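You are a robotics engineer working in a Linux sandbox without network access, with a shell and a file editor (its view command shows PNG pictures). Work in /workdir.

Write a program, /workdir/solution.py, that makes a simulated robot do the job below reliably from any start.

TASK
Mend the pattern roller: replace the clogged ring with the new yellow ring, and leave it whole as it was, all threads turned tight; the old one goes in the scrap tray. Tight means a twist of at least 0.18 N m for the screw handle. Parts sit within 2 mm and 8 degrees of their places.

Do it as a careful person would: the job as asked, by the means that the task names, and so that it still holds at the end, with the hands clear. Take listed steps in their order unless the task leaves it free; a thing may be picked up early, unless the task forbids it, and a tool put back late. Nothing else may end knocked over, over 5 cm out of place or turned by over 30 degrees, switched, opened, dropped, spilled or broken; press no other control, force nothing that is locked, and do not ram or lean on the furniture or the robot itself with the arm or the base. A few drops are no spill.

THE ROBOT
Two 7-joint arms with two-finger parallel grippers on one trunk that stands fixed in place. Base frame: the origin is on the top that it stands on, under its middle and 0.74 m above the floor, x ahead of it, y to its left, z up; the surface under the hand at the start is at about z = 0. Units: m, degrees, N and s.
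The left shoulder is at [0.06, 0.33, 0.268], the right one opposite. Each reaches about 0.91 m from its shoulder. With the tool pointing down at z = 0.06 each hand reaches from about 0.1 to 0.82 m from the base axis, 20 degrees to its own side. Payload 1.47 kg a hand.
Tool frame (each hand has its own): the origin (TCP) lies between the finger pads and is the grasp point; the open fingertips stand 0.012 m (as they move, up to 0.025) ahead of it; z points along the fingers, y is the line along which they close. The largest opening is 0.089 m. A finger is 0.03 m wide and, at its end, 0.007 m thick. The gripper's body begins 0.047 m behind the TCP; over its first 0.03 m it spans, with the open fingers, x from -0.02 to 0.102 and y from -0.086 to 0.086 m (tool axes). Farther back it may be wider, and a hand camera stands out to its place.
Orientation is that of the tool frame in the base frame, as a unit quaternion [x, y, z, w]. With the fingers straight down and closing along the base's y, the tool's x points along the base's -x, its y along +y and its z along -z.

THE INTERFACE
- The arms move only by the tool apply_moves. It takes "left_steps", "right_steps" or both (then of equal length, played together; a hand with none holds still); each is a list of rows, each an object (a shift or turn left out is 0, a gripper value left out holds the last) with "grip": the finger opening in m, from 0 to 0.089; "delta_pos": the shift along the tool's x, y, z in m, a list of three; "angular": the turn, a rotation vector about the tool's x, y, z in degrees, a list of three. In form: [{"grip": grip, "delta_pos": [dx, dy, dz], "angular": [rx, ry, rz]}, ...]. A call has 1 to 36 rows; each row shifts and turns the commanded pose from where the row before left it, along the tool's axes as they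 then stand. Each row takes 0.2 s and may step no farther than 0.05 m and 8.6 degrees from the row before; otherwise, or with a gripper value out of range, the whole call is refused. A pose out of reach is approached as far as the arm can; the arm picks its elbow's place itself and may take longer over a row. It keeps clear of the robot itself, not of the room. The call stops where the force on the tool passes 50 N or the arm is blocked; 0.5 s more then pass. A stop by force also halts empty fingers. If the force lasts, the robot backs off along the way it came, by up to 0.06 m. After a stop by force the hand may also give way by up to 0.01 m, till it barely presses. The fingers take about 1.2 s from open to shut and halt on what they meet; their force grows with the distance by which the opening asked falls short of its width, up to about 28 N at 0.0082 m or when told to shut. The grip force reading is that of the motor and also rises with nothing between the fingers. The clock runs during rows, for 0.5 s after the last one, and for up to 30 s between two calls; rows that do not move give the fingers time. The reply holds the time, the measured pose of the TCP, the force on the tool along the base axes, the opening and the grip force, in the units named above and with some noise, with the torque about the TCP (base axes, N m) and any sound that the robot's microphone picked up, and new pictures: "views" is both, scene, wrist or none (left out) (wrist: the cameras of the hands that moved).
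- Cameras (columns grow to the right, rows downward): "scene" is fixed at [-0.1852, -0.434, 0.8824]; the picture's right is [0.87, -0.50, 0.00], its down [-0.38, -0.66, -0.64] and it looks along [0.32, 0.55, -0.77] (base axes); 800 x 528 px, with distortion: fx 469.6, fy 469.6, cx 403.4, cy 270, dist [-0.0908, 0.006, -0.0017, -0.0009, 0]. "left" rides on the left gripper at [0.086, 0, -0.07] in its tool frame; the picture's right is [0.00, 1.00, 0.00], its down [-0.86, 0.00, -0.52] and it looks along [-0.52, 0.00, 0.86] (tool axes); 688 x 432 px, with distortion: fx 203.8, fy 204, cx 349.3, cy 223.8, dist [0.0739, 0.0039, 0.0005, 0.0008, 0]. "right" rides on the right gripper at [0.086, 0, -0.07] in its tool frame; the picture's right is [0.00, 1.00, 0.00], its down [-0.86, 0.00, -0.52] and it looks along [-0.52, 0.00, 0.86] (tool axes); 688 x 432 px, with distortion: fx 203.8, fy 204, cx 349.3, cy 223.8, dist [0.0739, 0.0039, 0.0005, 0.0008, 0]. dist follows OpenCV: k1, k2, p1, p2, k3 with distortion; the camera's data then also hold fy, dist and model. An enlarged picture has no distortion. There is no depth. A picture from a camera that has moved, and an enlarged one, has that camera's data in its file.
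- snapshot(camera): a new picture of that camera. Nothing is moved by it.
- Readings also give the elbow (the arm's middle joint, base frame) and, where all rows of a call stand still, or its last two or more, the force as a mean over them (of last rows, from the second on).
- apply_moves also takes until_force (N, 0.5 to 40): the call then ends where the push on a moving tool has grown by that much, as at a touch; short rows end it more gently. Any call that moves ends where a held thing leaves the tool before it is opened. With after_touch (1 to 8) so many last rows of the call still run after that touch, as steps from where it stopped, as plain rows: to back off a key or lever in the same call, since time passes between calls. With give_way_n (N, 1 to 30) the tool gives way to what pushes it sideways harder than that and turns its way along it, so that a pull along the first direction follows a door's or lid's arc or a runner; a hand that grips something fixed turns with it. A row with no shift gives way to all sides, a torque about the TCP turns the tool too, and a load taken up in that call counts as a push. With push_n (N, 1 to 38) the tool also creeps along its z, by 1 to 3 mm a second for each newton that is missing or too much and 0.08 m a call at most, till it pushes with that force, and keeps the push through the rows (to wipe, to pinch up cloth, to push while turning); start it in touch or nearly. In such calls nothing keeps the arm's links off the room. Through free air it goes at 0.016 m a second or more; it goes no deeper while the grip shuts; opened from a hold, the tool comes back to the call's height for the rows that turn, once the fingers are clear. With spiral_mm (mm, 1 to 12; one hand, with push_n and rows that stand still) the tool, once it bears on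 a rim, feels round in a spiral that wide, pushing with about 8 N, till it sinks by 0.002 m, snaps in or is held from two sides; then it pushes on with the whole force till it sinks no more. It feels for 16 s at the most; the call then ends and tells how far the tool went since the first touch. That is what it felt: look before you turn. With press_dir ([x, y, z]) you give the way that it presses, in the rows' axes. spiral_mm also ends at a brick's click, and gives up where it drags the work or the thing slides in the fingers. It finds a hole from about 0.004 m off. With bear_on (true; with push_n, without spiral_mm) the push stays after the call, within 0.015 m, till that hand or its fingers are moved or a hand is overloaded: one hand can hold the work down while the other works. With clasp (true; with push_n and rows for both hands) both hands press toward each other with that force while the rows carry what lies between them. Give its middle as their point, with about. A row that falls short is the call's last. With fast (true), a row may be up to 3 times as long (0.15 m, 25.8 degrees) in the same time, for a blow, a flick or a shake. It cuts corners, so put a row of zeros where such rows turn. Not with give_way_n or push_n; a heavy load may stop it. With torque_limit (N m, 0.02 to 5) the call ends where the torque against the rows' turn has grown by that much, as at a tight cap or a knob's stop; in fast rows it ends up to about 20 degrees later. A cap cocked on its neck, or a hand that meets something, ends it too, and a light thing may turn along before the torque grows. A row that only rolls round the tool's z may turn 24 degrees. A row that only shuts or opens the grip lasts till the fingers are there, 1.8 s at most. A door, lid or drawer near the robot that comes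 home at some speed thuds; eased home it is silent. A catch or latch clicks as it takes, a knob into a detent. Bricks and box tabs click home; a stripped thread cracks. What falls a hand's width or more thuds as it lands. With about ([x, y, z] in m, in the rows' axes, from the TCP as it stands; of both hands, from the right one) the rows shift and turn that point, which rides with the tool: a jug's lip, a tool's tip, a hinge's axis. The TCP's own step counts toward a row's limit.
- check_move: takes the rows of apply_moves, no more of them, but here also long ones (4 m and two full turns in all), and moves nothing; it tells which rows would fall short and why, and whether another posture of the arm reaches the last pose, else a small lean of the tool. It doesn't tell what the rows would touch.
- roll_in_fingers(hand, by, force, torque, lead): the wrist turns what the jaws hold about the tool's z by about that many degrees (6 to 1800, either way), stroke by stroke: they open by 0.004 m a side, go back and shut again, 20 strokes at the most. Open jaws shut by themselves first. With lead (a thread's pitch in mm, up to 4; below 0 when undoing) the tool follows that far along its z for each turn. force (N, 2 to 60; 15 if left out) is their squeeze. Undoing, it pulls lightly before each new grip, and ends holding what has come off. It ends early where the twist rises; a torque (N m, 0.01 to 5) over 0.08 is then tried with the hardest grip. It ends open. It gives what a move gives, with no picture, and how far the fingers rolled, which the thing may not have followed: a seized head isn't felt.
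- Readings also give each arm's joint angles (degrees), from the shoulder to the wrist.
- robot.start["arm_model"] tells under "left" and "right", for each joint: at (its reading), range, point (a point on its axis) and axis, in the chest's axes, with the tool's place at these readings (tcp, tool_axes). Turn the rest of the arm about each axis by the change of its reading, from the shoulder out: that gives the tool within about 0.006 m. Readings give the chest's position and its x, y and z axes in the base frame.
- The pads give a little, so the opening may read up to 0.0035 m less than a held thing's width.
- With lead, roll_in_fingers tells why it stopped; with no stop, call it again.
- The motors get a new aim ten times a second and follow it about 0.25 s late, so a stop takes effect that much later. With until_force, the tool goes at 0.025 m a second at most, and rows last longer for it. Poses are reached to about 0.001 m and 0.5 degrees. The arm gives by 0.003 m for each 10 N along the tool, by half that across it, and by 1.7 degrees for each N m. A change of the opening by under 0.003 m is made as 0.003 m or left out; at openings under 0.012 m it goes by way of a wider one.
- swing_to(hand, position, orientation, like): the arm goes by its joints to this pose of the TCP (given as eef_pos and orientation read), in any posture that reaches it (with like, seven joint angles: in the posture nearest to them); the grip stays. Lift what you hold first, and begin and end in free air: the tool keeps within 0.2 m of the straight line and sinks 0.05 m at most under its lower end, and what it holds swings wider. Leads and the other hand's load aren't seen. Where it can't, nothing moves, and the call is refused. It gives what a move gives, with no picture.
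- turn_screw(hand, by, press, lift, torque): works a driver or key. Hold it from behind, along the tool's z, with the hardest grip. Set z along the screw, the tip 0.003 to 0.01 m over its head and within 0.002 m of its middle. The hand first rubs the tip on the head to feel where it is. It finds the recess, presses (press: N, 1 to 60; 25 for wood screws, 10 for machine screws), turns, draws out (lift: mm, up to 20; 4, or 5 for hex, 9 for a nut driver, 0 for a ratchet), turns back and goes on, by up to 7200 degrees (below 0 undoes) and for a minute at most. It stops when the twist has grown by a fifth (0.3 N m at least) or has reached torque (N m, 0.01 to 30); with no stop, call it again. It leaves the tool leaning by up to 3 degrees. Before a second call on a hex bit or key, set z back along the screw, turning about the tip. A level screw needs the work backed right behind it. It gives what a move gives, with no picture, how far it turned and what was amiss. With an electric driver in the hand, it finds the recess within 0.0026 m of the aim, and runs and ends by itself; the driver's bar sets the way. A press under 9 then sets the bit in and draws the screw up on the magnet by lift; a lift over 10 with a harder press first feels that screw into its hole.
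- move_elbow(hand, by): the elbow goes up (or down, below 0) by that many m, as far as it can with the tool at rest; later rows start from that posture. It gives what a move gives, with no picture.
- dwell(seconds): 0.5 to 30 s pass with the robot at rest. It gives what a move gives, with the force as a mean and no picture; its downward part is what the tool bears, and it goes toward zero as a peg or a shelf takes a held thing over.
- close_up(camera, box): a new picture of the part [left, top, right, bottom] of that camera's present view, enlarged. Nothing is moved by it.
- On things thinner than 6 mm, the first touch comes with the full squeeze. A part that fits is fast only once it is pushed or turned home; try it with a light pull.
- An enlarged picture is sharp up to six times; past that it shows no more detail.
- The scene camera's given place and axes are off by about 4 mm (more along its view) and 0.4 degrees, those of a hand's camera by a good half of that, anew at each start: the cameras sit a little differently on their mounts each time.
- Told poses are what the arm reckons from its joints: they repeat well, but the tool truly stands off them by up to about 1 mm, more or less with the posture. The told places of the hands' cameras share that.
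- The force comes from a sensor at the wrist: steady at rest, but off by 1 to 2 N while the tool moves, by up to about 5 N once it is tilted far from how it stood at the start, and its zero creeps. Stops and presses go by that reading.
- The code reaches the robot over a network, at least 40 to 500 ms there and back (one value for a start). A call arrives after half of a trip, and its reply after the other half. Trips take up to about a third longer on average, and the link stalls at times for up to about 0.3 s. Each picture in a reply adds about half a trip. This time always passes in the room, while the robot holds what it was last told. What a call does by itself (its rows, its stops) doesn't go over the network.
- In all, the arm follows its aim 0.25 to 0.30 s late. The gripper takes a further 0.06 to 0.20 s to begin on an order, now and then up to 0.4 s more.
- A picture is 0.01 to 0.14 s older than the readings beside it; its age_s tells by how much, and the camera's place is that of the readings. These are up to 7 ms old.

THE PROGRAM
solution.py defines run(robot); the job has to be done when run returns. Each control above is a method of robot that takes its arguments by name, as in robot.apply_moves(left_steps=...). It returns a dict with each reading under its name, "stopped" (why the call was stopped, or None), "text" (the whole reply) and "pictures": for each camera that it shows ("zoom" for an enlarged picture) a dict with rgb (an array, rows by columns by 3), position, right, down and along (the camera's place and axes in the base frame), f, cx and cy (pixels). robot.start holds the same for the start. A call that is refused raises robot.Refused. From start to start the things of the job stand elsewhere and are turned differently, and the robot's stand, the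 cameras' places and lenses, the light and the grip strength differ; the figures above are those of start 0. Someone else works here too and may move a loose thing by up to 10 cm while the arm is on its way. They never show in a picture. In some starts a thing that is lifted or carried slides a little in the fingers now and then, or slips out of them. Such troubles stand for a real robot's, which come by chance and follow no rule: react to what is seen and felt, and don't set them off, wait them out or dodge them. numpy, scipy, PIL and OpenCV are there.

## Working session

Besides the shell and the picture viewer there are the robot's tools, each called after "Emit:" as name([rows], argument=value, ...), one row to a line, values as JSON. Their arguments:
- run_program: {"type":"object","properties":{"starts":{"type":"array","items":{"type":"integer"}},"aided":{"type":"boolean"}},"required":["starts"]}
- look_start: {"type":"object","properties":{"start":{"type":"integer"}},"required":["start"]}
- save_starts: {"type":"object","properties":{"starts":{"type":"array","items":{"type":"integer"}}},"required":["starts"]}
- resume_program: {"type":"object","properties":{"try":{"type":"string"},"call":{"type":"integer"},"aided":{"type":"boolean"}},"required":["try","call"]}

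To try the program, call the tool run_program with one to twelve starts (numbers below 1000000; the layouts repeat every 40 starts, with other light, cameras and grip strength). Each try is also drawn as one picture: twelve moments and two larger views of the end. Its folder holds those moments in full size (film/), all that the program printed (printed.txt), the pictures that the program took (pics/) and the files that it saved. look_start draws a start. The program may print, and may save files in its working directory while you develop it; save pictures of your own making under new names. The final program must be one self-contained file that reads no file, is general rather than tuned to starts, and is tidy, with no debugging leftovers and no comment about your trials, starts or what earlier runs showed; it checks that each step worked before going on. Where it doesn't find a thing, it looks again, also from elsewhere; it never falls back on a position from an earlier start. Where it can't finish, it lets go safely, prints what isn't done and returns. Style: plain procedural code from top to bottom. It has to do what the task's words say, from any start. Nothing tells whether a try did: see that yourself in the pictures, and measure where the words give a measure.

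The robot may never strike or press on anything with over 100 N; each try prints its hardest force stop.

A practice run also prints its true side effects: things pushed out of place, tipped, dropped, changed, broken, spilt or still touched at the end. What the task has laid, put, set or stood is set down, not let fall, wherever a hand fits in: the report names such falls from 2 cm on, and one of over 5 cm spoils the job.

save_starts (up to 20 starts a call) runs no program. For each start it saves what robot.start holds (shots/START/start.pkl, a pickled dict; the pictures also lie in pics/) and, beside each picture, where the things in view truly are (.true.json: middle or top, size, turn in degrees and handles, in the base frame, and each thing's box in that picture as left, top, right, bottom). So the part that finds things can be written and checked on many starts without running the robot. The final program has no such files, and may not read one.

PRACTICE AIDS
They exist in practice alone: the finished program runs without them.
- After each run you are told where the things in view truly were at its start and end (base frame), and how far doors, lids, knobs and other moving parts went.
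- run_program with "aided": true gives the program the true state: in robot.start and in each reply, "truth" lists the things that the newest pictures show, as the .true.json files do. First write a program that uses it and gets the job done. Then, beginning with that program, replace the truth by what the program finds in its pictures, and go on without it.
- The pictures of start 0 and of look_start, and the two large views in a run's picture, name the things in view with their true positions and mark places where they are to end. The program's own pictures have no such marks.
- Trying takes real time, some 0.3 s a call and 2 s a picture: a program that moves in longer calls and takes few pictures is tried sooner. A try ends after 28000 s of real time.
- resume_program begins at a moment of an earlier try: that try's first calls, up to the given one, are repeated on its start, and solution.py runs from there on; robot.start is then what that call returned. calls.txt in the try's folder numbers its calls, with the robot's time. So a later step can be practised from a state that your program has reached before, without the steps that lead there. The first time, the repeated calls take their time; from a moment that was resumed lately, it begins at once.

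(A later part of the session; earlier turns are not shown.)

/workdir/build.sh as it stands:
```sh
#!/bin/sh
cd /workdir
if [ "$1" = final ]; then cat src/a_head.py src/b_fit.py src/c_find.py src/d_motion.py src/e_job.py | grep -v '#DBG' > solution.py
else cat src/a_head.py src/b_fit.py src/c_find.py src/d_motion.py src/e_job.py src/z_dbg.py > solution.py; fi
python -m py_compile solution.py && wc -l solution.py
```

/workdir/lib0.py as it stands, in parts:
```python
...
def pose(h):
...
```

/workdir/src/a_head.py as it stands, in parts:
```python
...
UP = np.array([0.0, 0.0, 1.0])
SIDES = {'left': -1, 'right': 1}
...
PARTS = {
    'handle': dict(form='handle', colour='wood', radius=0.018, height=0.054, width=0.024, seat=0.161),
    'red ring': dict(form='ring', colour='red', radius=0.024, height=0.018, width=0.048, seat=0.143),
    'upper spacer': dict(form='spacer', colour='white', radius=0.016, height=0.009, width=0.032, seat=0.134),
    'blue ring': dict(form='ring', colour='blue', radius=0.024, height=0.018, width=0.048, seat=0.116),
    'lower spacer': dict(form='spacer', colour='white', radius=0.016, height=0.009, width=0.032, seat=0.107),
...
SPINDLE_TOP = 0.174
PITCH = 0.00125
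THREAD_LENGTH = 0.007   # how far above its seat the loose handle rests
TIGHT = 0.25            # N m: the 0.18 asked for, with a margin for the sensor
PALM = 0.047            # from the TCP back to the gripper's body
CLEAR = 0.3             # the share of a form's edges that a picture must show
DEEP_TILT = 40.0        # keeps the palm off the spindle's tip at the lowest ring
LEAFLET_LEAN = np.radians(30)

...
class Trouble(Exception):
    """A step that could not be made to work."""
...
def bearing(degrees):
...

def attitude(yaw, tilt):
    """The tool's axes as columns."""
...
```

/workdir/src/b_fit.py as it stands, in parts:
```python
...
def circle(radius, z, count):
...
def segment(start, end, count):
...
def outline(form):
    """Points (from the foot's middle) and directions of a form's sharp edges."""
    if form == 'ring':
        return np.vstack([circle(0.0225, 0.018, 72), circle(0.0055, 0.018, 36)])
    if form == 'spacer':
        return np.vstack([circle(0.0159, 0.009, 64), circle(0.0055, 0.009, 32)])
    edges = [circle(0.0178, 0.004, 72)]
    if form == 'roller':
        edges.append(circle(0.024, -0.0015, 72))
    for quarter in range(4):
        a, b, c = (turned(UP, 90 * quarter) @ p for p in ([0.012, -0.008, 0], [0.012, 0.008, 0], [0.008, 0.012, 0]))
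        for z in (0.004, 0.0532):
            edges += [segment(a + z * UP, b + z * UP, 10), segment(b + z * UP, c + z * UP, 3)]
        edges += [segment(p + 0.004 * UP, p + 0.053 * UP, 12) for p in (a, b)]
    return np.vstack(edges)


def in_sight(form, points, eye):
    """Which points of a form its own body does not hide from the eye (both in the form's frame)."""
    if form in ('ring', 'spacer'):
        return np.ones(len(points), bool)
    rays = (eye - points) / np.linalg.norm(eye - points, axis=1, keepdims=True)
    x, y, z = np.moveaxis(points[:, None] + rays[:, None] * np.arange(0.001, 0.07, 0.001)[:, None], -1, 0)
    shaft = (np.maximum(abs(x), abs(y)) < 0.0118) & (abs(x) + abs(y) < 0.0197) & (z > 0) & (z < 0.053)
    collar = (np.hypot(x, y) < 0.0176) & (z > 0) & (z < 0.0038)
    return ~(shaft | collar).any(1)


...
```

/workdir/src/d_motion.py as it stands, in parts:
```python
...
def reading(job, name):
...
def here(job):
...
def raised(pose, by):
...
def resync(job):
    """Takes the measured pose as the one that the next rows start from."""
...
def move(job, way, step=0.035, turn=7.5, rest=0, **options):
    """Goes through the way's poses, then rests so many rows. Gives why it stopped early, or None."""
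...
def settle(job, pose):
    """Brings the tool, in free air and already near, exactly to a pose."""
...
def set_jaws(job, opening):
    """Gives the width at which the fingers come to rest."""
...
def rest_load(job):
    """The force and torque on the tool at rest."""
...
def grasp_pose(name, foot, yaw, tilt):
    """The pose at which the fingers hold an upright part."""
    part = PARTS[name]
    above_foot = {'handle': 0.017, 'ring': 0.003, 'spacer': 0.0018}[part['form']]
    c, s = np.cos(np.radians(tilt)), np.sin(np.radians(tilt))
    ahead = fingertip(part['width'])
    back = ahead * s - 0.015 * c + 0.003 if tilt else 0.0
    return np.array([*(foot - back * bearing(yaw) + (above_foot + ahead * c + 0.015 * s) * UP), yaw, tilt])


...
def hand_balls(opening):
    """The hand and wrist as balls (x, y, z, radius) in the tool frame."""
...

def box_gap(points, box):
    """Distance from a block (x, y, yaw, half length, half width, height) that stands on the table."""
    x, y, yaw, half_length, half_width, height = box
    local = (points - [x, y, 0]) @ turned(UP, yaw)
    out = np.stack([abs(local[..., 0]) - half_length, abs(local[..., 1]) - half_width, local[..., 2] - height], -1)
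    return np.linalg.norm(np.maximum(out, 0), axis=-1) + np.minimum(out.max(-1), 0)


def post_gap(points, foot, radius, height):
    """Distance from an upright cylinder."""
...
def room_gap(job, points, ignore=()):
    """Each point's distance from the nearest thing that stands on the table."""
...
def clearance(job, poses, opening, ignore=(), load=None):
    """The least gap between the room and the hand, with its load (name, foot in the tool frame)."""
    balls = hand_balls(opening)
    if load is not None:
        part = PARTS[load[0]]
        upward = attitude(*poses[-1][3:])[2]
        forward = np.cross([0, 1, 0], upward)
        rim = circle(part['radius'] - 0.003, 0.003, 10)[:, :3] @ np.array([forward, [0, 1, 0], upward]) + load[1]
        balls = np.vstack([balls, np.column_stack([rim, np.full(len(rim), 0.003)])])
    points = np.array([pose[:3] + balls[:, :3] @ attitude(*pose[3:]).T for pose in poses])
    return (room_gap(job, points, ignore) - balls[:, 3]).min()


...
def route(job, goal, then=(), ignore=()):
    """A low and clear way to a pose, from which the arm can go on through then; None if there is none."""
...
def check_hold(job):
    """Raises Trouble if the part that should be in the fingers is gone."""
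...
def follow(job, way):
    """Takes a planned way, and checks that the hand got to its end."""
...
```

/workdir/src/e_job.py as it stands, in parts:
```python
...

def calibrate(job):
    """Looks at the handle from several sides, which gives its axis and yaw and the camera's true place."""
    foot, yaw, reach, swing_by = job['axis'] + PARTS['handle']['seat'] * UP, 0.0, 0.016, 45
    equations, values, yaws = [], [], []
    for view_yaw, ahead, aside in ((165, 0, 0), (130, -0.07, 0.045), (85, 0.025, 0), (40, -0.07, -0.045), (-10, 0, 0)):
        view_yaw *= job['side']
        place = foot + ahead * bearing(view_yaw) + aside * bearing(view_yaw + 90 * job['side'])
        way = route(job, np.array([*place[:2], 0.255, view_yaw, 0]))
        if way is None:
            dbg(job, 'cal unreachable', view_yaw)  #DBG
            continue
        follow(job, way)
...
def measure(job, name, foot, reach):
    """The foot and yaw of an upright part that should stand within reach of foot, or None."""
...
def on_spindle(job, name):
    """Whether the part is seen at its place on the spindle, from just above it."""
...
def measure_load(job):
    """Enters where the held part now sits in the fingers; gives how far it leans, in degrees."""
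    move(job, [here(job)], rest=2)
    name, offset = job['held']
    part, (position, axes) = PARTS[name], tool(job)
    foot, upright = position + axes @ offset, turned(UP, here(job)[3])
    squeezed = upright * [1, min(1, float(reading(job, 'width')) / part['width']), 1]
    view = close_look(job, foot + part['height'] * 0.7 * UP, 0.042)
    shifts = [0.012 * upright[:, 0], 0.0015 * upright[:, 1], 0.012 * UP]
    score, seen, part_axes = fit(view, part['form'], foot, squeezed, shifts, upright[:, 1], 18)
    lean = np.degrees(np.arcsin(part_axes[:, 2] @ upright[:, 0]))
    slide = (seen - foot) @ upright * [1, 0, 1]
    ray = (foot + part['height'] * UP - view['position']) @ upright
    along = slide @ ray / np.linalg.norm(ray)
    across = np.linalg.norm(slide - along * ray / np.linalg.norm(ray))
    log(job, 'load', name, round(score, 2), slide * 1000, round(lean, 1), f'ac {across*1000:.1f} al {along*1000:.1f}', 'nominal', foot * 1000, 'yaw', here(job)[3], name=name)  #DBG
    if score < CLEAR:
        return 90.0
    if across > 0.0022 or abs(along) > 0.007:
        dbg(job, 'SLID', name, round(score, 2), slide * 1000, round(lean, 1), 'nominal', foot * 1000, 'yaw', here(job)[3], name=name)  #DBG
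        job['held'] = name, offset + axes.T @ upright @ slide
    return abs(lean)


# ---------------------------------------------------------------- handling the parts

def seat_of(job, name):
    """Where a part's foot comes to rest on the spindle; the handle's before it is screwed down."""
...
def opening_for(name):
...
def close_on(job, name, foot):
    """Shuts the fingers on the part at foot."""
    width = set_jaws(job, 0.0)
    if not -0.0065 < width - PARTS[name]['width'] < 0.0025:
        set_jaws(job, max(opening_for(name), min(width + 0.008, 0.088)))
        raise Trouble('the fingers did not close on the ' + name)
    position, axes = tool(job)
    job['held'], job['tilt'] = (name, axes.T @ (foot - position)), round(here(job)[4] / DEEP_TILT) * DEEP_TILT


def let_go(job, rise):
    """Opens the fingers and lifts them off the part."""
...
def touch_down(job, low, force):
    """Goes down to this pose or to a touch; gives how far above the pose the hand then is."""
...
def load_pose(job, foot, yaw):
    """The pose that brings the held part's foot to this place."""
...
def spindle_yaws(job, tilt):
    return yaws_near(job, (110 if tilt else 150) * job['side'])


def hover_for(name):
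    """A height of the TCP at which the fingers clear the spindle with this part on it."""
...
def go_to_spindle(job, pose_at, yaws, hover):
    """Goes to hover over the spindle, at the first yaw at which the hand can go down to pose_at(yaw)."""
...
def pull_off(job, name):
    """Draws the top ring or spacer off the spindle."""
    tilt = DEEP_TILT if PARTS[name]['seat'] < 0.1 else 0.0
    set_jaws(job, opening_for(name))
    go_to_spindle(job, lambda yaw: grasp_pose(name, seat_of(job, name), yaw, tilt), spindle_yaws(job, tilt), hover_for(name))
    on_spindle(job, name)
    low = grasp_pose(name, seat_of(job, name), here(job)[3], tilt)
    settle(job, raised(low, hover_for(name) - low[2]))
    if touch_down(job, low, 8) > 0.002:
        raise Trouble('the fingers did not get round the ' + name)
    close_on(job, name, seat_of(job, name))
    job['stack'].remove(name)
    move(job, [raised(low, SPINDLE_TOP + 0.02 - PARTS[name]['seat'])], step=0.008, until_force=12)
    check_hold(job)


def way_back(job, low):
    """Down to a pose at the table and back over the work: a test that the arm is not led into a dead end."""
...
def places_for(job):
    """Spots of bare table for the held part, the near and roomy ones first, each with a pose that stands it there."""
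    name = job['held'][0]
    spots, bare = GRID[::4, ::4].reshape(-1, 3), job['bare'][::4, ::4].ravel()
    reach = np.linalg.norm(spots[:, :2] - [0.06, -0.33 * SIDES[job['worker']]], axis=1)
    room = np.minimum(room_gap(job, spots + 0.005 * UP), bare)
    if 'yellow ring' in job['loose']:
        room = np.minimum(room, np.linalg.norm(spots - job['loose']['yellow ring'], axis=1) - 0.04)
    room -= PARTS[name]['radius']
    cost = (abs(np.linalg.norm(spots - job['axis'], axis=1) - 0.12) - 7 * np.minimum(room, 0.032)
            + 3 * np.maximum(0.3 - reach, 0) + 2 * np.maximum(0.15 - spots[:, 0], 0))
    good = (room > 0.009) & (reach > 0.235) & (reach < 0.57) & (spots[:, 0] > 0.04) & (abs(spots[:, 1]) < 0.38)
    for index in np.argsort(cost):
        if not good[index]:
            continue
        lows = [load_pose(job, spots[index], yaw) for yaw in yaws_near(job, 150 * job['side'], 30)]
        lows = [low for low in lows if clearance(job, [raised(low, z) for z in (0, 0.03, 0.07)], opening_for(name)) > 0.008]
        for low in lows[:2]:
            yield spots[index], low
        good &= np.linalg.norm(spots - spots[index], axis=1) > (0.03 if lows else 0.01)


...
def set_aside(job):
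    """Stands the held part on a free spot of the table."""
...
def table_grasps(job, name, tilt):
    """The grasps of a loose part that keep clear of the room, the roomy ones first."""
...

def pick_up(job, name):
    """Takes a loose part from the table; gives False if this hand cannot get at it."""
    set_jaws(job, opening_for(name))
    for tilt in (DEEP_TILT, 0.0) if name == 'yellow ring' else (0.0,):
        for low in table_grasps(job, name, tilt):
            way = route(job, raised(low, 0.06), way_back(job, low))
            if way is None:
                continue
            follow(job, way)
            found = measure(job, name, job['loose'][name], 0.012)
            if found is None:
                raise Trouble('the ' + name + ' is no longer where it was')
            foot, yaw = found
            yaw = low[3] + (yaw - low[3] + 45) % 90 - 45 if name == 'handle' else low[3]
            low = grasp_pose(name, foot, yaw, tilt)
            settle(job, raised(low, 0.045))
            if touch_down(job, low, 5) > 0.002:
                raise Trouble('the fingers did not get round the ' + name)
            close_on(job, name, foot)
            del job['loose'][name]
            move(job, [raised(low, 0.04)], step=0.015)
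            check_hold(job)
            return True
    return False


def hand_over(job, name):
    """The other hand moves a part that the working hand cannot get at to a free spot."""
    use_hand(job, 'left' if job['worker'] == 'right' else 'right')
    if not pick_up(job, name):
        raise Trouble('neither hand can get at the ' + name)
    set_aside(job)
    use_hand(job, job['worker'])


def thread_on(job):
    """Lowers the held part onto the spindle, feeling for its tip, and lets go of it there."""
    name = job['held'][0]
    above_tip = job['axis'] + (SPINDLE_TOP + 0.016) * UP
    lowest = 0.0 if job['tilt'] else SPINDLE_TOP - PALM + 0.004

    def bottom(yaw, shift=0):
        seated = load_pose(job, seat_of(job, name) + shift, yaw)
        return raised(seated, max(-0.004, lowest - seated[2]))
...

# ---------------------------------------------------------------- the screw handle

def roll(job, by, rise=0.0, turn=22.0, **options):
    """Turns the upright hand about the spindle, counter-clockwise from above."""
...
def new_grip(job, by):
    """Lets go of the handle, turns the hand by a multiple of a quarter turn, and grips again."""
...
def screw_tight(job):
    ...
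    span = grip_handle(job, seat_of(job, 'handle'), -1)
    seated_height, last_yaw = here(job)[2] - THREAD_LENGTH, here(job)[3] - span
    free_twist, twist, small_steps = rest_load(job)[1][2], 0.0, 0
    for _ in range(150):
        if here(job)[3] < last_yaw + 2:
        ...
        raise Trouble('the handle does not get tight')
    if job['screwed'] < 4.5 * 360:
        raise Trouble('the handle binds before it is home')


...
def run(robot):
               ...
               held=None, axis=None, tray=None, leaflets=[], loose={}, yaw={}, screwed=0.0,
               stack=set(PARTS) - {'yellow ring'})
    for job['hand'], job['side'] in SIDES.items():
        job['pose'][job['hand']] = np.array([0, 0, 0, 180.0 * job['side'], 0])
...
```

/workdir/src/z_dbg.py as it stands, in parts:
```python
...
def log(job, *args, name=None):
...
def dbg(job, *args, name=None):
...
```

```bash
cd /workdir && cp -r src src_v17 && python - <<'E'
import re
def sub(path, old, new, count=1):
    s=open(path).read(); assert s.count(old)>=1, (path, old[:60]); open(path,'w').write(s.replace(old,new,count))
B='src/b_fit.py'; D='src/d_motion.py'; J='src/e_job.py'; A='src/a_head.py'
sub(B,"np.vstack([circle(0.0225, 0.018, 72), circle(0.0055, 0.018, 36)])","np.vstack([circle(0.0224, 0.0175, 72), circle(0.0055, 0.0175, 36)])")
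sub(B,"edges = [circle(0.0178, 0.004, 72)]","edges = [circle(0.0174, 0.006, 72), circle(0.0179, 0.0003, 72)]")
sub(B,"([0.012, -0.008, 0], [0.012, 0.008, 0], [0.008, 0.012, 0])","([0.0117, -0.008, 0], [0.0117, 0.008, 0], [0.008, 0.0117, 0])")
sub(B,"for z in (0.004, 0.0532):","for z in (0.0061, 0.0536):")
sub(B,"segment(p + 0.004 * UP, p + 0.053 * UP, 12)","segment(p + 0.006 * UP, p + 0.053 * UP, 12)")
sub(B,"< 0.0118) & (abs(x) + abs(y) < 0.0197)","< 0.0114) & (abs(x) + abs(y) < 0.0192)")
sub(B,"(np.hypot(x, y) < 0.0176) & (z > 0) & (z < 0.0038)","(np.hypot(x, y) < 0.0172) & (z > 0) & (z < 0.0056)")
sub(A,"TIGHT = 0.25 ","TIGHT = 0.31 ")
sub(A,"DEEP_TILT = 40.0        # keeps the palm off the spindle's tip at the lowest ring\n","DEEP_TILT = 40          # keeps the palm off the spindle's tip at the lowest ring\nTILTS = (0, DEEP_TILT, -20, 20, 60)\n")
sub(D,'''    """The pose at which the fingers hold an upright part."""''','''    """The pose at which the fingers hold an upright part; tilted ones hold it near their lowest corner."""''')
sub(D,'''    back = ahead * s - 0.015 * c + 0.003 if tilt else 0.0
    return np.array([*(foot - back * bearing(yaw) + (above_foot + ahead * c + 0.015 * s) * UP), yaw, tilt])''',
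'''    back = ahead * s - np.sign(tilt) * (0.015 * c - 0.0003 * (50 - abs(tilt)))
    return np.array([*(foot - back * bearing(yaw) + (above_foot + ahead * c + 0.015 * abs(s)) * UP), yaw, tilt])''')
sub(D,'''    points = np.array([pose[:3] + balls[:, :3] @ attitude(*pose[3:]).T for pose in poses])
    return (room_gap(job, points, ignore) - balls[:, 3]).min()''','''    return (room_gap(job, placed(balls, poses), ignore) - balls[:, 3]).min()''')
sub(D,'''def box_gap(points, box):''','''def placed(balls, poses):
    """The balls' middles in the base frame, for each pose."""
    return np.array([pose[:3] + balls[:, :3] @ attitude(*pose[3:]).T for pose in poses])


def box_gap(points, box):''')
# load measure
s=open(J).read()
a=s.index("    slide = (seen - foot) @ upright * [1, 0, 1]"); b=s.index("# ---------------------------------------------------------------- handling the parts")
s=s[:a]+'''    log(job, 'load', name, round(score, 2), (seen - foot) @ upright * 1000, round(lean, 1), 'ac 0 al 0', 'nominal', foot * 1000, 'yaw', here(job)[3], name=name)  #DBG
    if score < CLEAR:
        return 90.0
    # The picture is sure across the line of sight and unsure along it; a part slides down far sooner than sideways.
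    sight = (foot + part['height'] * UP - view['position']) @ upright
    sureness = (np.eye(3) - 0.96 * np.outer(sight, sight) / (sight @ sight)) / 0.0005 ** 2
    slide = np.linalg.solve(sureness + np.diag(np.array([0.0007, 0.0001, 0.005]) ** -2), sureness @ ((seen - foot) @ upright))
    if np.linalg.norm(slide) > 0.003: dbg(job, 'SLID', name, round(score, 2), slide * 1000, round(lean, 1), 'nominal', foot * 1000, name=name)  #DBG
    job['held'] = name, offset + axes.T @ upright @ slide
    return abs(lean)


'''+s[b:]
s=s.replace("round(here(job)[4] / DEEP_TILT) * DEEP_TILT","min(TILTS, key=lambda tilt: abs(tilt - here(job)[4]))")
s=s.replace("(110 if tilt else 150) * job['side']","(110 if tilt > 0 else 150 + 4 * tilt) * job['side']")
s=s.replace("tilt = DEEP_TILT if PARTS[name]['seat'] < 0.1 else 0.0","tilt = DEEP_TILT if PARTS[name]['seat'] < 0.1 else 0")
# spots
a=s.index("    reach = np.linalg.norm(spots[:, :2] - [0.06"); b=s.index("    for index in np.argsort(cost):")
s=s[:a]+'''    reach, from_other_arm = (np.linalg.norm(spots[:, :2] - [0.06, y * SIDES[job['worker']]], axis=1) for y in (-0.33, 0.33))
    room = np.minimum(room_gap(job, spots + 0.005 * UP), bare)
    if 'yellow ring' in job['loose'] and job['yellow grasp'] is not None:
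        balls = hand_balls(opening_for('yellow ring') + 0.01)
        hand = placed(balls, [job['yellow grasp']])[0]
        room = np.minimum(room, (post_gap(hand - spots[:, None], np.zeros(3), 0, PARTS[name]['height']) - balls[:, 3]).min(1))
        room = np.minimum(room, np.linalg.norm(spots - job['loose']['yellow ring'], axis=1) - 0.04)
    room -= PARTS[name]['radius']
    cost = (abs(np.linalg.norm(spots - job['axis'], axis=1) - 0.12) - 7 * np.minimum(room, 0.032) + 3 * np.maximum(0.3 - reach, 0)
            + 2 * np.maximum(0.15 - spots[:, 0], 0) + 6 * np.maximum(0.17 - from_other_arm, 0))
    good = (room > 0.009) & (reach > 0.235) & (reach < 0.57) & (spots[:, 0] > 0.04) & (abs(spots[:, 1]) < 0.38)
'''+s[b:]
# picking
a=s.index("def pick_up(job, name):"); b=s.index("def hand_over(job, name):")
s=s[:a]+'''def plan_grasp(job, name):
    """A grasp of a loose part that this hand can reach, and the way to just above it; or None twice."""
    for tilt in sorted(TILTS, key=lambda tilt: name != 'yellow ring' or tilt != DEEP_TILT):
        for low in table_grasps(job, name, tilt):
            way = route(job, raised(low, 0.06), way_back(job, low))
            if way is not None:
                return low, way
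    return None, None


def pick_up(job, name):
    """Takes a loose part from the table; gives False if this hand cannot get at it."""
    set_jaws(job, opening_for(name))
    for _ in range(3):
        low, way = plan_grasp(job, name)
        if low is None:
            return False
        if low[4] != (DEEP_TILT if name == 'yellow ring' else 0): dbg(job, 'odd grasp', name, low)  #DBG
        follow(job, way)
        found = measure(job, name, job['loose'][name], 0.012)
        if found is None:
            raise Trouble('the ' + name + ' is no longer where it was')
        twist = (found[1] - low[3] + 45) % 90 - 45 if name == 'handle' else 0.0
        job['loose'][name], job['yaw'][name] = found[0], low[3] + twist
        if abs(twist) < 8:
            break
    low = grasp_pose(name, job['loose'][name], job['yaw'][name], low[4])
    settle(job, raised(low, 0.045))
    if touch_down(job, low, 5) > 0.002:
        raise Trouble('the fingers did not get round the ' + name)
    close_on(job, name, job['loose'][name])
    del job['loose'][name]
    move(job, [raised(low, 0.04)], step=0.015)
    check_hold(job)
    return True


'''+s[b:]
# threading
a=s.index("def thread_on(job):"); b=s.index("# ---------------------------------------------------------------- the screw handle")
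s=s[:a]+'''def lowest_over_spindle(job, yaw, shift=0):
    """The pose that puts the held part a little below its seat, or as low as the palm may come over the tip."""
    seated = load_pose(job, seat_of(job, job['held'][0]) + shift, yaw)
    fingers = attitude(*seated[3:])[:, 2]
    room = (job['axis'] + SPINDLE_TOP * UP - seated[:3]) @ fingers + PALM - 0.004
    return raised(seated, max(-0.004, room / fingers[2]))


def thread_on(job):
    """Lowers the held part onto the spindle, feeling for its tip, and lets go of it there."""
    name = job['held'][0]
    hover = load_pose(job, (SPINDLE_TOP + 0.018) * UP, 0)[2]
    go_to_spindle(job, lambda yaw: lowest_over_spindle(job, yaw), spindle_yaws(job, job['tilt']), hover)
    if measure_load(job) > 7:
        set_aside(job)
        raise Trouble('the ' + name + ' sat askew in the fingers')
    yaw = here(job)[3]
    hops = [(0, 0)] + [(0.0018, d) for d in (0, 180, 60, 240, 120, 300)] + [(0.0036, d) for d in (0, 180, 90, 270, 45, 225, 135, 315)]
    for distance, direction in hops:
        low = lowest_over_spindle(job, yaw, distance * bearing(yaw + direction))
        settle(job, raised(low, hover - low[2]))
        above = touch_down(job, low, 4)
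        log(job, 'threaded', name, round(above * 1000, 1), rest_load(job)[0], name=name)  #DBG
        if above < (0.007 if name == 'handle' else 0.018):
            job['stack'].add(name)
            let_go(job, hover_for(name) - here(job)[2])
            if not on_spindle(job, name):
                job['stack'].remove(name)
                raise Trouble('the ' + name + ' is not seen on the spindle')
            return
        dbg(job, 'MISSED', name, round(above * 1000, 1), name=name)  #DBG
        move(job, [raised(here(job), hover - here(job)[2])], step=0.008, until_force=12)
        check_hold(job)
        if name == 'handle':
            measure_load(job)
    set_aside(job)
    raise Trouble('the ' + name + ' did not go onto the spindle')


'''+s[b:]
# tightening
a=s.index("    free_twist, twist, small_steps = rest_load"); b=s.index("    if job['screwed'] < 4.5 * 360:")
s=s[:a]+'''    free_twist, twists, small_steps = rest_load(job)[1][2], [0.0] * 3, 0
    for _ in range(150):
        if here(job)[3] < last_yaw + 3:
            new_grip(job, span)
        yaw = here(job)[3]
        if small_steps:
            roll(job, -3)
            twists = twists[1:] + [rest_load(job)[1][2] - free_twist]
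            small_steps = small_steps - 1 if np.median(twists) < 0.08 else 8
            log(job, '  tighten', job['screwed'], twists[-1], float(reading(job, 'width')), name='handle')  #DBG
        else:
            drop = min(PITCH * (yaw - last_yaw) / 360, here(job)[2] - seated_height)
            far_to_go = job['screwed'] + span < 5.6 * 360
            small_steps = 8 * bool(roll(job, last_yaw - yaw, -drop, 22 if far_to_go else 3, torque_limit=0.1))
        job['screwed'] += yaw - here(job)[3]
        if np.median(twists) > TIGHT or job['screwed'] > 10 * 360:
            break
    set_jaws(job, opening_for('handle'))
    move(job, [raised(here(job), 0.07)], step=0.02)
    dbg(job, 'tight', np.array(twists), job['screwed'], name='handle')  #DBG
    if np.median(twists) <= TIGHT:
        raise Trouble('the handle does not get tight')
'''+s[b:]
s=s.replace("""               stack=set(PARTS) - {'yellow ring'})""","""               stack=set(PARTS) - {'yellow ring'})
    job['yellow grasp'] = None""")
s=s.replace("""        calibrate(job)
        while steps:""","""        calibrate(job)
        job['yellow grasp'] = plan_grasp(job, 'yellow ring')[0]
        dbg(job, 'yellow grasp', job['yellow grasp'])  #DBG
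        while steps:""")
open(J,'w').write(s)
E
./build.sh; grep -h "tighten" runs/017_start4/log.txt | cut -c1-90 | tail -22
```

```text
1287 solution.py
731s #440   tighten 2157.01 0.05 | [0.176, 0.141, 0.188] y61.0 t1
739s #445   tighten 2159.01 0.0 | [0.18, 0.139, 0.188] y60.0 t0
741s #447   tighten 2161.01 0.05 | [0.18, 0.14, 0.188] y58.0 t0
744s #449   tighten 2163.01 0.09 | [0.18, 0.14, 0.188] y56.0 t0
746s #451   tighten 2165.01 0.1 | [0.18, 0.14, 0.188] y54.0 t0
748s #453   tighten 2167.01 0.15 | [0.18, 0.14, 0.188] y52.0 t0
750s #455   tighten 2169.01 0.17 | [0.18, 0.14, 0.188] y50.0 t0
752s #457   tighten 2171.01 0.12 | [0.18, 0.14, 0.188] y48.0 t0
754s #459   tighten 2173.01 0.11 | [0.18, 0.14, 0.188] y46.0 t0
756s #461   tighten 2175.01 0.17 | [0.18, 0.139, 0.188] y44.0 t0
759s #463   tighten 2177.01 0.27 | [0.18, 0.139, 0.188] y42.0 t0
761s #465   tighten 2179.01 0.29 | [0.18, 0.139, 0.188] y40.0 t0
```

```bash
cd /workdir && python - <<'E'
p='src/e_job.py'; s=open(p).read()
s=s.replace("(110 if tilt > 0 else 150 + 4 * tilt) * job['side']","(150 if tilt == 0 else 110 if tilt > 0 else 60) * job['side']")
open(p,'w').write(s)
E
./build.sh
```

```text
1287 solution.py
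```

Emit:
run_program(starts=[3,23,10,9,30,35,17,39], aided=true)

```text
start 3: the program ran to its end; ended at 925 s after 475 calls; force stops 0; side effects: none; picture: runs/020_start3/film.png
truly, at the start (base frame, m): green ring middle [0.08, 0.09, 0.071], turned -90.0 degrees; yellow ring middle [0.149, -0.03, 0.009], turned -127.0 degrees; blue ring middle [0.08, 0.09, 0.125], turned -90.0 degrees; red ring middle [0.08, 0.09, 0.152], turned -90.0 degrees; screw handle middle [0.08, 0.09, 0.188], turned -90.0 degrees; clogged ring middle [0.08, 0.09, 0.098], turned -90.0 degrees; scrap top [0.081, -0.144, 0.004], turned 99.0 degrees; pattern roller leaflet middle [0.321, 0.026, 0.133], turned -83.0 degrees
truly, at the end (base frame, m): green ring middle [0.08, 0.09, 0.071], turned -93.0 degrees; yellow ring middle [0.08, 0.091, 0.098], turned -142.0 degrees; blue ring middle [0.08, 0.09, 0.125], turned -92.0 degrees; red ring middle [0.08, 0.091, 0.152], turned -91.0 degrees; screw handle middle [0.08, 0.09, 0.188], turned 31.0 degrees; clogged ring middle [0.078, -0.144, 0.013], turned -33.0 degrees; scrap top [0.081, -0.144, 0.004], turned 99.0 degrees; pattern roller leaflet middle [0.321, 0.026, 0.133], turned -83.0 degrees; jumbo hangtag middle [0.075, 0.87, 0.017], turned -90.0 degrees; oblong tile middle [0.1, 0.72, 0.006], turned -55.0 degrees; hangtag leaflet middle [0.389, 0.87, 0.133], turned -90.0 degrees; round tile middle [0.02, 0.72, 0.006], turned -90.0 degrees; scrap tray middle [0.081, -0.144, 0.011], turned 99.0 degrees; square tile middle [0.02, 0.65, 0.006], turned -65.0 degrees
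yellow grasp [  0.148  -0.036   0.03  105.     40.   ]
SLID handle 0.55 [ 0.05  -0.013 -4.655] -0.5 nominal [144.364 183.645  70.098] | [0.144, 0.183, 0.092] y60.0 t0
tight [0.13 0.38 0.43] 2194.481 | [0.08, 0.09, 0.188] y31.0 t0
The roller is mended: the yellow ring is in, the handle is tight, the clogged ring is in the tray.

start 23: the program ran to its end; ended at 815 s after 497 calls; force stops 0; side effects: none; picture: runs/020_start23/film.png
truly, at the start (base frame, m): green ring middle [0.08, 0.09, 0.071], turned -90.0 degrees; yellow ring middle [0.146, -0.015, 0.009], turned -26.0 degrees; blue ring middle [0.08, 0.09, 0.125], turned -90.0 degrees; red ring middle [0.08, 0.09, 0.152], turned -90.0 degrees; screw handle middle [0.08, 0.09, 0.188], turned -90.0 degrees; clogged ring middle [0.08, 0.09, 0.098], turned -90.0 degrees; scrap top [0.108, -0.145, 0.004], turned 40.0 degrees; pattern roller leaflet middle [0.312, 0.154, 0.133], turned -91.0 degrees; green page middle [0.12, -0.485, 0.018], turned -90.0 degrees
truly, at the end (base frame, m): green ring middle [0.08, 0.09, 0.071], turned -93.0 degrees; yellow ring middle [0.08, 0.09, 0.098], turned -41.0 degrees; blue ring middle [0.08, 0.09, 0.125], turned -89.0 degrees; red ring middle [0.08, 0.09, 0.152], turned -94.0 degrees; screw handle middle [0.08, 0.09, 0.188], turned 9.0 degrees; clogged ring middle [0.105, -0.146, 0.013], turned -18.0 degrees; scrap top [0.108, -0.145, 0.004], turned 40.0 degrees; pattern roller leaflet middle [0.312, 0.154, 0.133], turned -91.0 degrees; jumbo hangtag middle [0.075, 0.87, 0.017], turned -90.0 degrees; oblong tile middle [0.1, 0.72, 0.006], turned -55.0 degrees; hangtag leaflet middle [0.389, 0.87, 0.133], turned -90.0 degrees; round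 tile middle [0.02, 0.72, 0.006], turned -90.0 degrees; arched tile middle [0.1, 0.65, 0.006], turned -110.0 degrees; scrap tray middle [0.108, -0.145, 0.011], turned 40.0 degrees; square tile middle [0.02, 0.65, 0.006], turned -65.0 degrees; triangular tile middle [0.102, 0.581, 0.006], turned -70.0 degrees
yellow grasp [  0.146  -0.024   0.03  105.     40.   ]
tight [0.22 0.32 0.37] 2213.416 | [0.08, 0.09, 0.188] y9.0 t0
The roller is mended: the yellow ring is in, the handle is tight, the clogged ring is in the tray.

start 10: the program ran to its end; ended at 839 s after 499 calls; force stops 0; side effects: none; picture: runs/020_start10/film.png
truly, at the start (base frame, m): yellow ring middle [0.184, -0.015, 0.009], turned 117.0 degrees; spacer middle [0.08, 0.09, 0.111], turned -90.0 degrees; blue ring middle [0.08, 0.09, 0.125], turned -90.0 degrees; spacer middle [0.08, 0.09, 0.138], turned -90.0 degrees; red ring middle [0.08, 0.09, 0.152], turned -90.0 degrees; screw handle middle [0.08, 0.09, 0.188], turned -90.0 degrees; clogged ring middle [0.08, 0.09, 0.098], turned -90.0 degrees; scrap top [0.136, -0.119, 0.004], turned 180.0 degrees; pattern roller leaflet middle [0.378, 0.077, 0.133], turned -89.0 degrees
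truly, at the end (base frame, m): green ring middle [0.08, 0.09, 0.071], turned -93.0 degrees; yellow ring middle [0.08, 0.09, 0.098], turned 87.0 degrees; spacer middle [0.081, 0.09, 0.111], turned -93.0 degrees; blue ring middle [0.08, 0.09, 0.125], turned -93.0 degrees; spacer middle [0.08, 0.091, 0.138], turned -82.0 degrees; red ring middle [0.08, 0.09, 0.152], turned -89.0 degrees; screw handle middle [0.08, 0.09, 0.188], turned 1.0 degrees; clogged ring middle [0.137, -0.118, 0.013], turned -48.0 degrees; scrap top [0.136, -0.119, 0.004], turned 180.0 degrees; pattern roller leaflet middle [0.378, 0.077, 0.133], turned -89.0 degrees; jumbo hangtag middle [0.075, 0.87, 0.017], turned -90.0 degrees; oblong tile middle [0.1, 0.72, 0.006], turned -55.0 degrees; hangtag leaflet middle [0.389, 0.87, 0.133], turned -90.0 degrees; scrap tray middle [0.136, -0.119, 0.011], turned 180.0 degrees; round tile middle [0.02, 0.72, 0.006], turned -90.0 degrees; arched tile middle [0.1, 0.65, 0.006], turned -110.0 degrees
yellow grasp [  0.186  -0.024   0.03  105.     40.   ]
tight [0.4  0.3  0.35] 2223.45 | [0.08, 0.09, 0.188] y1.0 t0
The roller is mended: the yellow ring is in, the handle is tight, the clogged ring is in the tray.

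start 9: the program ran to its end; ended at 969 s after 493 calls; force stops 0; side effects: none; picture: runs/020_start9/film.png
truly, at the start (base frame, m): green ring middle [0.13, 0.14, 0.071], turned -90.0 degrees; spacer middle [0.13, 0.14, 0.084], turned -90.0 degrees; yellow ring middle [0.089, 0.014, 0.009], turned -5.0 degrees; spacer middle [0.13, 0.14, 0.111], turned -90.0 degrees; blue ring middle [0.13, 0.14, 0.125], turned -90.0 degrees; spacer middle [0.13, 0.14, 0.138], turned -90.0 degrees; red ring middle [0.13, 0.14, 0.152], turned -90.0 degrees; screw handle middle [0.13, 0.14, 0.188], turned -90.0 degrees; clogged ring middle [0.13, 0.14, 0.098], turned -90.0 degrees; scrap top [0.08, -0.16, 0.004], turned -90.0 degrees; pattern roller leaflet middle [0.381, 0.123, 0.133], turned -95.0 degrees
truly, at the end (base frame, m): green ring middle [0.13, 0.14, 0.071], turned -93.0 degrees; spacer middle [0.13, 0.14, 0.084], turned -93.0 degrees; yellow ring middle [0.13, 0.14, 0.098], turned 55.0 degrees; spacer middle [0.13, 0.14, 0.111], turned -91.0 degrees; blue ring middle [0.13, 0.14, 0.125], turned -93.0 degrees; spacer middle [0.13, 0.14, 0.138], turned -93.0 degrees; red ring middle [0.13, 0.14, 0.152], turned -93.0 degrees; screw handle middle [0.13, 0.14, 0.188], turned 5.0 degrees; clogged ring middle [0.075, -0.16, 0.013], turned -3.0 degrees; scrap top [0.08, -0.16, 0.004], turned -90.0 degrees; pattern roller leaflet middle [0.381, 0.123, 0.133], turned -95.0 degrees; oblong tile middle [0.15, 0.77, 0.006], turned -55.0 degrees; round tile middle [0.07, 0.77, 0.006], turned -90.0 degrees; arched tile middle [0.15, 0.7, 0.006], turned -110.0 degrees; jumbo hangtag middle [0.125, 0.92, 0.017], turned -90.0 degrees; square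 tile middle [0.07, 0.7, 0.006], turned -65.0 degrees
yellow grasp [  0.089   0.012   0.03    0.    -20.   ]
odd grasp yellow ring [  0.089   0.012   0.03    0.    -20.   ]
tight [0.31 0.32 0.39] 2218.207 | [0.13, 0.14, 0.188] y5.0 t0
The roller is mended: the yellow ring is in, the handle is tight, the clogged ring is in the tray.

start 30: the program ran to its end; ended at 827 s after 535 calls; force stops 0; side effects: none; picture: runs/020_start30/film.png
truly, at the start (base frame, m): green ring middle [0.18, 0.04, 0.071], turned -90.0 degrees; yellow ring middle [0.226, 0.138, 0.009], turned -154.0 degrees; blue ring middle [0.18, 0.04, 0.125], turned -90.0 degrees; red ring middle [0.18, 0.04, 0.152], turned -90.0 degrees; screw handle middle [0.18, 0.04, 0.188], turned -90.0 degrees; clogged ring middle [0.18, 0.04, 0.098], turned -90.0 degrees; scrap top [0.217, -0.123, 0.004], turned 39.0 degrees; pattern roller leaflet middle [0.446, -0.018, 0.133], turned -100.0 degrees; roller spindle middle [0.18, 0.04, 0.091], turned -90.0 degrees; scrap tray middle [0.217, -0.123, 0.011], turned 39.0 degrees
truly, at the end (base frame, m): green ring middle [0.18, 0.04, 0.071], turned -93.0 degrees; yellow ring middle [0.18, 0.04, 0.098], turned -110.0 degrees; blue ring middle [0.18, 0.04, 0.125], turned -93.0 degrees; red ring middle [0.179, 0.04, 0.152], turned -93.0 degrees; screw handle middle [0.18, 0.04, 0.188], turned 6.0 degrees; clogged ring middle [0.22, -0.122, 0.013], turned 162.0 degrees; scrap top [0.217, -0.123, 0.004], turned 39.0 degrees; roller spindle middle [0.18, 0.04, 0.091], turned -93.0 degrees; jumbo hangtag middle [0.175, 0.82, 0.017], turned -90.0 degrees; pattern roller leaflet middle [0.446, -0.018, 0.133], turned -100.0 degrees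; scrap tray middle [0.217, -0.123, 0.011], turned 39.0 degrees; oblong tile middle [0.2, 0.67, 0.006], turned -55.0 degrees; arched tile middle [0.2, 0.6, 0.006], turned -110.0 degrees
yellow grasp [  0.227   0.138   0.03  120.    -20.   ]
odd grasp yellow ring [  0.228   0.136   0.026 105.      0.   ]
Looking again: the fingers did not close on the lower spacer
   at 443.4 [  0.207   0.213   0.026 149.982   0.   ] None | [0.259, 0.201, 0.005] y-88.0 t0 [0.145, 0.159, 0.005] y-88.0 t0
tight [0.3  0.44 0.38] 2218.36 | [0.18, 0.04, 0.188] y6.0 t0
The roller is mended: the yellow ring is in, the handle is tight, the clogged ring is in the tray.

start 35: the program ran to its end; ended at 798 s after 500 calls; force stops 0; side effects: none; picture: runs/020_start35/film.png
truly, at the start (base frame, m): green ring middle [0.13, 0.14, 0.071], turned -90.0 degrees; yellow ring middle [0.099, 0.005, 0.009], turned 123.0 degrees; blue ring middle [0.13, 0.14, 0.125], turned -90.0 degrees; red ring middle [0.13, 0.14, 0.152], turned -90.0 degrees; screw handle middle [0.13, 0.14, 0.188], turned -90.0 degrees; clogged ring middle [0.13, 0.14, 0.098], turned -90.0 degrees; scrap top [0.08, -0.16, 0.004], turned -90.0 degrees; pattern roller leaflet middle [0.405, 0.101, 0.133], turned -96.0 degrees
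truly, at the end (base frame, m): green ring middle [0.13, 0.14, 0.071], turned -93.0 degrees; yellow ring middle [0.13, 0.14, 0.098], turned 63.0 degrees; blue ring middle [0.13, 0.14, 0.125], turned -93.0 degrees; red ring middle [0.13, 0.14, 0.152], turned -94.0 degrees; screw handle middle [0.13, 0.14, 0.188], turned 26.0 degrees; clogged ring middle [0.08, -0.156, 0.013], turned -18.0 degrees; scrap top [0.08, -0.16, 0.004], turned -90.0 degrees; roller spindle middle [0.13, 0.14, 0.091], turned -93.0 degrees; pattern roller leaflet middle [0.405, 0.101, 0.133], turned -96.0 degrees; oblong tile middle [0.15, 0.77, 0.006], turned -55.0 degrees; round tile middle [0.07, 0.77, 0.006], turned -90.0 degrees; arched tile middle [0.15, 0.7, 0.006], turned -110.0 degrees; jumbo hangtag middle [0.125, 0.92, 0.017], turned -90.0 degrees; square tile middle [0.07, 0.7, 0.006], turned -65.0 degrees; triangular tile middle [0.152, 0.631, 0.006], turned -70.0 degrees; oval tile middle [0.07, 0.63, 0.006], turned -120.0 degrees
yellow grasp [  0.104   0.006   0.03  165.     40.   ]
tight [0.46 0.24 0.32] 2197.047 | [0.13, 0.14, 0.188] y26.0 t0
The roller is mended: the yellow ring is in, the handle is tight, the clogged ring is in the tray.

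start 17: the program ran to its end; ended at 988 s after 506 calls; force stops 0; side effects: none; picture: runs/020_start17/film.png
truly, at the start (base frame, m): green ring middle [0.13, 0.14, 0.071], turned -90.0 degrees; yellow ring middle [0.125, 0.017, 0.009], turned 62.0 degrees; blue ring middle [0.13, 0.14, 0.125], turned -90.0 degrees; red ring middle [0.13, 0.14, 0.152], turned -90.0 degrees; screw handle middle [0.13, 0.14, 0.188], turned -90.0 degrees; clogged ring middle [0.13, 0.14, 0.098], turned -90.0 degrees; scrap top [0.08, -0.16, 0.004], turned -90.0 degrees; pattern roller leaflet middle [0.376, 0.108, 0.133], turned -90.0 degrees; roller spindle middle [0.13, 0.14, 0.091], turned -90.0 degrees
truly, at the end (base frame, m): green ring middle [0.13, 0.14, 0.071], turned -92.0 degrees; yellow ring middle [0.13, 0.141, 0.098], turned 33.0 degrees; blue ring middle [0.13, 0.141, 0.125], turned -93.0 degrees; red ring middle [0.13, 0.14, 0.152], turned -92.0 degrees; screw handle middle [0.13, 0.14, 0.188], turned 7.0 degrees; clogged ring middle [0.079, -0.158, 0.013], turned -17.0 degrees; scrap top [0.08, -0.16, 0.004], turned -90.0 degrees; roller spindle middle [0.13, 0.14, 0.091], turned -93.0 degrees; pattern roller leaflet middle [0.376, 0.108, 0.133], turned -90.0 degrees; oblong tile middle [0.15, 0.77, 0.006], turned -55.0 degrees; round tile middle [0.07, 0.77, 0.006], turned -90.0 degrees; arched tile middle [0.15, 0.7, 0.006], turned -110.0 degrees; jumbo hangtag middle [0.125, 0.92, 0.017], turned -90.0 degrees; square tile middle [0.07, 0.7, 0.006], turned -65.0 degrees; triangular tile middle [0.152, 0.631, 0.006], turned -70.0 degrees; oval tile middle [0.07, 0.63, 0.006], turned -120.0 degrees
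yellow grasp [  0.128   0.014   0.03  135.     40.   ]
tight [0.28 0.33 0.34] 2214.85 | [0.13, 0.14, 0.188] y7.0 t0
The roller is mended: the yellow ring is in, the handle is tight, the clogged ring is in the tray.

start 39: the program ran to its end; ended at 760 s after 480 calls; force stops 0; side effects: none; picture: runs/020_start39/film.png
truly, at the start (base frame, m): green ring middle [0.13, 0.09, 0.071], turned -90.0 degrees; spacer middle [0.13, 0.09, 0.084], turned -90.0 degrees; yellow ring middle [0.093, -0.03, 0.009], turned -41.0 degrees; blue ring middle [0.13, 0.09, 0.125], turned -90.0 degrees; red ring middle [0.13, 0.09, 0.152], turned -90.0 degrees; screw handle middle [0.13, 0.09, 0.188], turned -90.0 degrees; clogged ring middle [0.13, 0.09, 0.098], turned -90.0 degrees; scrap top [0.155, -0.164, 0.004], turned 140.0 degrees; pattern roller leaflet middle [0.391, 0.187, 0.133], turned -76.0 degrees; roller spindle middle [0.13, 0.09, 0.091], turned -90.0 degrees; green page middle [0.17, -0.485, 0.018], turned -90.0 degrees; scrap tray middle [0.155, -0.164, 0.011], turned 140.0 degrees; blue page middle [0.17, -0.575, 0.018], turned -90.0 degrees
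truly, at the end (base frame, m): green ring middle [0.13, 0.09, 0.071], turned -93.0 degrees; yellow ring middle [0.13, 0.09, 0.098], turned -56.0 degrees; blue ring middle [0.13, 0.09, 0.125], turned -92.0 degrees; red ring middle [0.13, 0.091, 0.152], turned -93.0 degrees; screw handle middle [0.13, 0.09, 0.188], turned 37.0 degrees; clogged ring middle [0.15, -0.164, 0.013], turned -33.0 degrees; scrap top [0.155, -0.164, 0.004], turned 140.0 degrees; roller spindle middle [0.13, 0.09, 0.091], turned -93.0 degrees; pattern roller leaflet middle [0.391, 0.187, 0.133], turned -76.0 degrees; jumbo hangtag middle [0.125, 0.87, 0.017], turned -90.0 degrees; oblong tile middle [0.15, 0.72, 0.006], turned -55.0 degrees; round tile middle [0.07, 0.72, 0.006], turned -90.0 degrees; arched tile middle [0.15, 0.65, 0.006], turned -110.0 degrees; square tile middle [0.07, 0.65, 0.006], turned -65.0 degrees; hangtag leaflet middle [0.439, 0.87, 0.133], turned -90.0 degrees; scrap tray middle [0.155, -0.164, 0.011], turned 140.0 degrees
yellow grasp [  0.093  -0.039   0.03  120.     40.   ]
tight [0.3  0.32 0.38] 2185.275 | [0.13, 0.09, 0.188] y37.0 t0
The roller is mended: the yellow ring is in, the handle is tight, the clogged ring is in the tray.
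```

```bash
cd /workdir && cat > t_tw.py <<'E'
import sys,glob,re
for f in sorted(glob.glob(sys.argv[1]+'/log.txt')):
    L=[l for l in open(f) if 'tighten' in l]
    print(f.split('/')[1][4:],' '.join(f"{float(l.split()[3])-2160:.0f}:{float(l.split()[4])*100:.0f}" for l in L), 'w',L[-1].split()[5] if L else '')
E
python t_tw.py 'runs/020_*'; grep -n "roll_in\|torque" runs/020_start39/calls.txt | tail -3 | cut -c1-300; tail -30 runs/020_start39/calls.txt | cut -c1-160
```

```text
start10 6:13 9:10 12:9 15:14 18:14 21:24 24:18 27:17 30:21 33:21 36:21 39:21 42:25 45:30 48:31 51:30 54:40 57:30 60:35 w 0.025
start17 7:8 10:12 13:9 16:14 19:12 22:14 25:14 28:13 31:17 34:20 37:16 40:22 43:25 46:28 49:33 52:34 w 0.025
start23 5:17 8:13 11:12 14:17 17:19 20:24 23:21 26:24 29:22 32:24 35:22 38:23 41:28 44:22 47:32 50:37 w 0.025
start3 25:13 28:38 31:43 w 0.025
start30 1:5 4:14 7:16 10:18 13:20 16:23 19:26 22:32 25:28 28:27 31:28 34:28 37:32 40:21 43:28 46:31 49:30 52:44 55:38 w 0.025
start35 -5:11 -2:9 1:6 4:11 7:17 10:13 13:18 16:17 19:21 22:23 25:23 28:46 31:24 34:32 w 0.024
start39 1:14 4:11 7:18 10:19 13:22 16:30 19:32 22:38 w 0.024
start9 22:15 25:14 28:18 31:17 34:16 37:18 40:18 43:25 46:25 49:31 52:32 55:39 w 0.024
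451 731.5 s apply_moves
452 732.7 s apply_moves
453 733.6 s apply_moves
454 734.8 s apply_moves
455 735.8 s apply_moves
456 736.9 s apply_moves
457 737.9 s apply_moves
458 739.1 s apply_moves
459 740.0 s apply_moves
460 741.2 s apply_moves
461 742.2 s apply_moves
462 743.3 s apply_moves
463 744.9 s apply_moves
464 746.3 s apply_moves
465 746.3 s check_move
466 749.5 s apply_moves
467 750.5 s apply_moves
468 750.5 s snapshot
469 750.6 s check_move
470 752.5 s apply_moves
471 753.5 s apply_moves
472 753.6 s snapshot
473 753.6 s check_move
474 755.6 s apply_moves
475 756.6 s apply_moves
476 756.6 s snapshot
477 756.7 s check_move
478 758.7 s apply_moves
479 759.6 s apply_moves
480 759.7 s snapshot
```

```bash
cd /workdir && cat > src/x_probe.py <<'E'

def run(robot):
    job = dict(robot=robot, read=dict(robot.start), aim={}, pose={}, hand='right', side=1, held=None)
    job['pose']['right'] = np.array([0, 0, 0, 90.0, 0]); resync(job)
    def many(n):
        out = []
        for _ in range(n):
            f, t = rest_load(job); out.append([*f, t[2]])
        out = np.array(out); return out
    o = many(10); print('held', o[:, 3], o[:, :3].mean(0), here(job))
    set_jaws(job, 0.04); o = many(8); print('open', o[:, 3], o[:, :3].mean(0)); resync(job)
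    set_jaws(job, 0.0); o = many(8); print('regrip', o[:, 3], o[:, :3].mean(0))
    line = ''
    for i in range(14):
        roll(job, 1.5 if i < 6 else 4); o = many(3); line += f"{here(job)[3]:.0f}:{o[:, 3].round(2)} "
    print(line)
    set_jaws(job, 0.04)
E
cat src/a_head.py src/b_fit.py src/c_find.py src/d_motion.py src/e_job.py src/z_dbg.py src/x_probe.py > solution.py
```

```text
(no output)
```

Emit:
resume_program(try="020_start39", call=462)

```text
start 39: the program ran to its end; ended at 841 s after 85 calls; force stops 0; side effects: none; picture: runs/021_start39/film.png
truly, at the start (base frame, m): green ring middle [0.13, 0.09, 0.071], turned -90.0 degrees; spacer middle [0.13, 0.09, 0.084], turned -90.0 degrees; yellow ring middle [0.093, -0.03, 0.009], turned -41.0 degrees; blue ring middle [0.13, 0.09, 0.125], turned -90.0 degrees; red ring middle [0.13, 0.09, 0.152], turned -90.0 degrees; screw handle middle [0.13, 0.09, 0.188], turned -90.0 degrees; clogged ring middle [0.13, 0.09, 0.098], turned -90.0 degrees; scrap top [0.155, -0.164, 0.004], turned 140.0 degrees; pattern roller leaflet middle [0.391, 0.187, 0.133], turned -76.0 degrees; roller spindle middle [0.13, 0.09, 0.091], turned -90.0 degrees; green page middle [0.17, -0.485, 0.018], turned -90.0 degrees; scrap tray middle [0.155, -0.164, 0.011], turned 140.0 degrees; blue page middle [0.17, -0.575, 0.018], turned -90.0 degrees
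truly, at the end (base frame, m): green ring middle [0.13, 0.09, 0.071], turned -87.0 degrees; yellow ring middle [0.13, 0.09, 0.098], turned -50.0 degrees; blue ring middle [0.13, 0.09, 0.125], turned -86.0 degrees; red ring middle [0.13, 0.09, 0.152], turned -87.0 degrees; screw handle middle [0.13, 0.09, 0.188], turned 75.0 degrees; clogged ring middle [0.15, -0.164, 0.013], turned -33.0 degrees; scrap top [0.155, -0.164, 0.004], turned 140.0 degrees; roller spindle middle [0.13, 0.09, 0.091], turned -87.0 degrees; pattern roller leaflet middle [0.391, 0.187, 0.133], turned -76.0 degrees; scrap tray middle [0.155, -0.164, 0.011], turned 140.0 degrees; jumbo hangtag middle [0.125, 0.87, 0.017], turned -90.0 degrees; oblong tile middle [0.15, 0.72, 0.006], turned -55.0 degrees; round tile middle [0.07, 0.72, 0.006], turned -90.0 degrees; arched tile middle [0.15, 0.65, 0.006], turned -110.0 degrees; square tile middle [0.07, 0.65, 0.006], turned -65.0 degrees; hangtag leaflet middle [0.439, 0.87, 0.133], turned -90.0 degrees
held [0.39 0.33 0.3  0.26 0.23 0.22 0.19 0.17 0.16 0.15] [ 0.434  0.185 -0.285] [  0.129   0.091   0.199 125.23    0.105]
open [-0.01 -0.01 -0.01 -0.01 -0.01 -0.01 -0.01 -0.01] [ 0.12  -0.105 -0.106]
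regrip [0.09 0.09 0.09 0.09 0.09 0.09 0.09 0.09] [ 0.221  0.07  -0.059]
126:[-0.01 -0.01 -0.01] 127:[-0.01 -0.01 -0.01] 129:[-0.01 -0.01 -0.01] 130:[-0.02 -0.02 -0.01] 132:[-0.12 -0.11 -0.1 ] 133:[-0.25 -0.2  -0.17] 137:[-0.19 -0.17 -0.15] 141:[-0.24 -0.2  -0.17] 145:[-0.15 -0.12 -0.11] 149:[-0.16 -0.13 -0.12] 153:[-0.12 -0.1  -0.09] 157:[-0.1  -0.09 -0.08] 161:[-0.08 -0.07 -0.06] 165:[-0.06 -0.06 -0.05]
```

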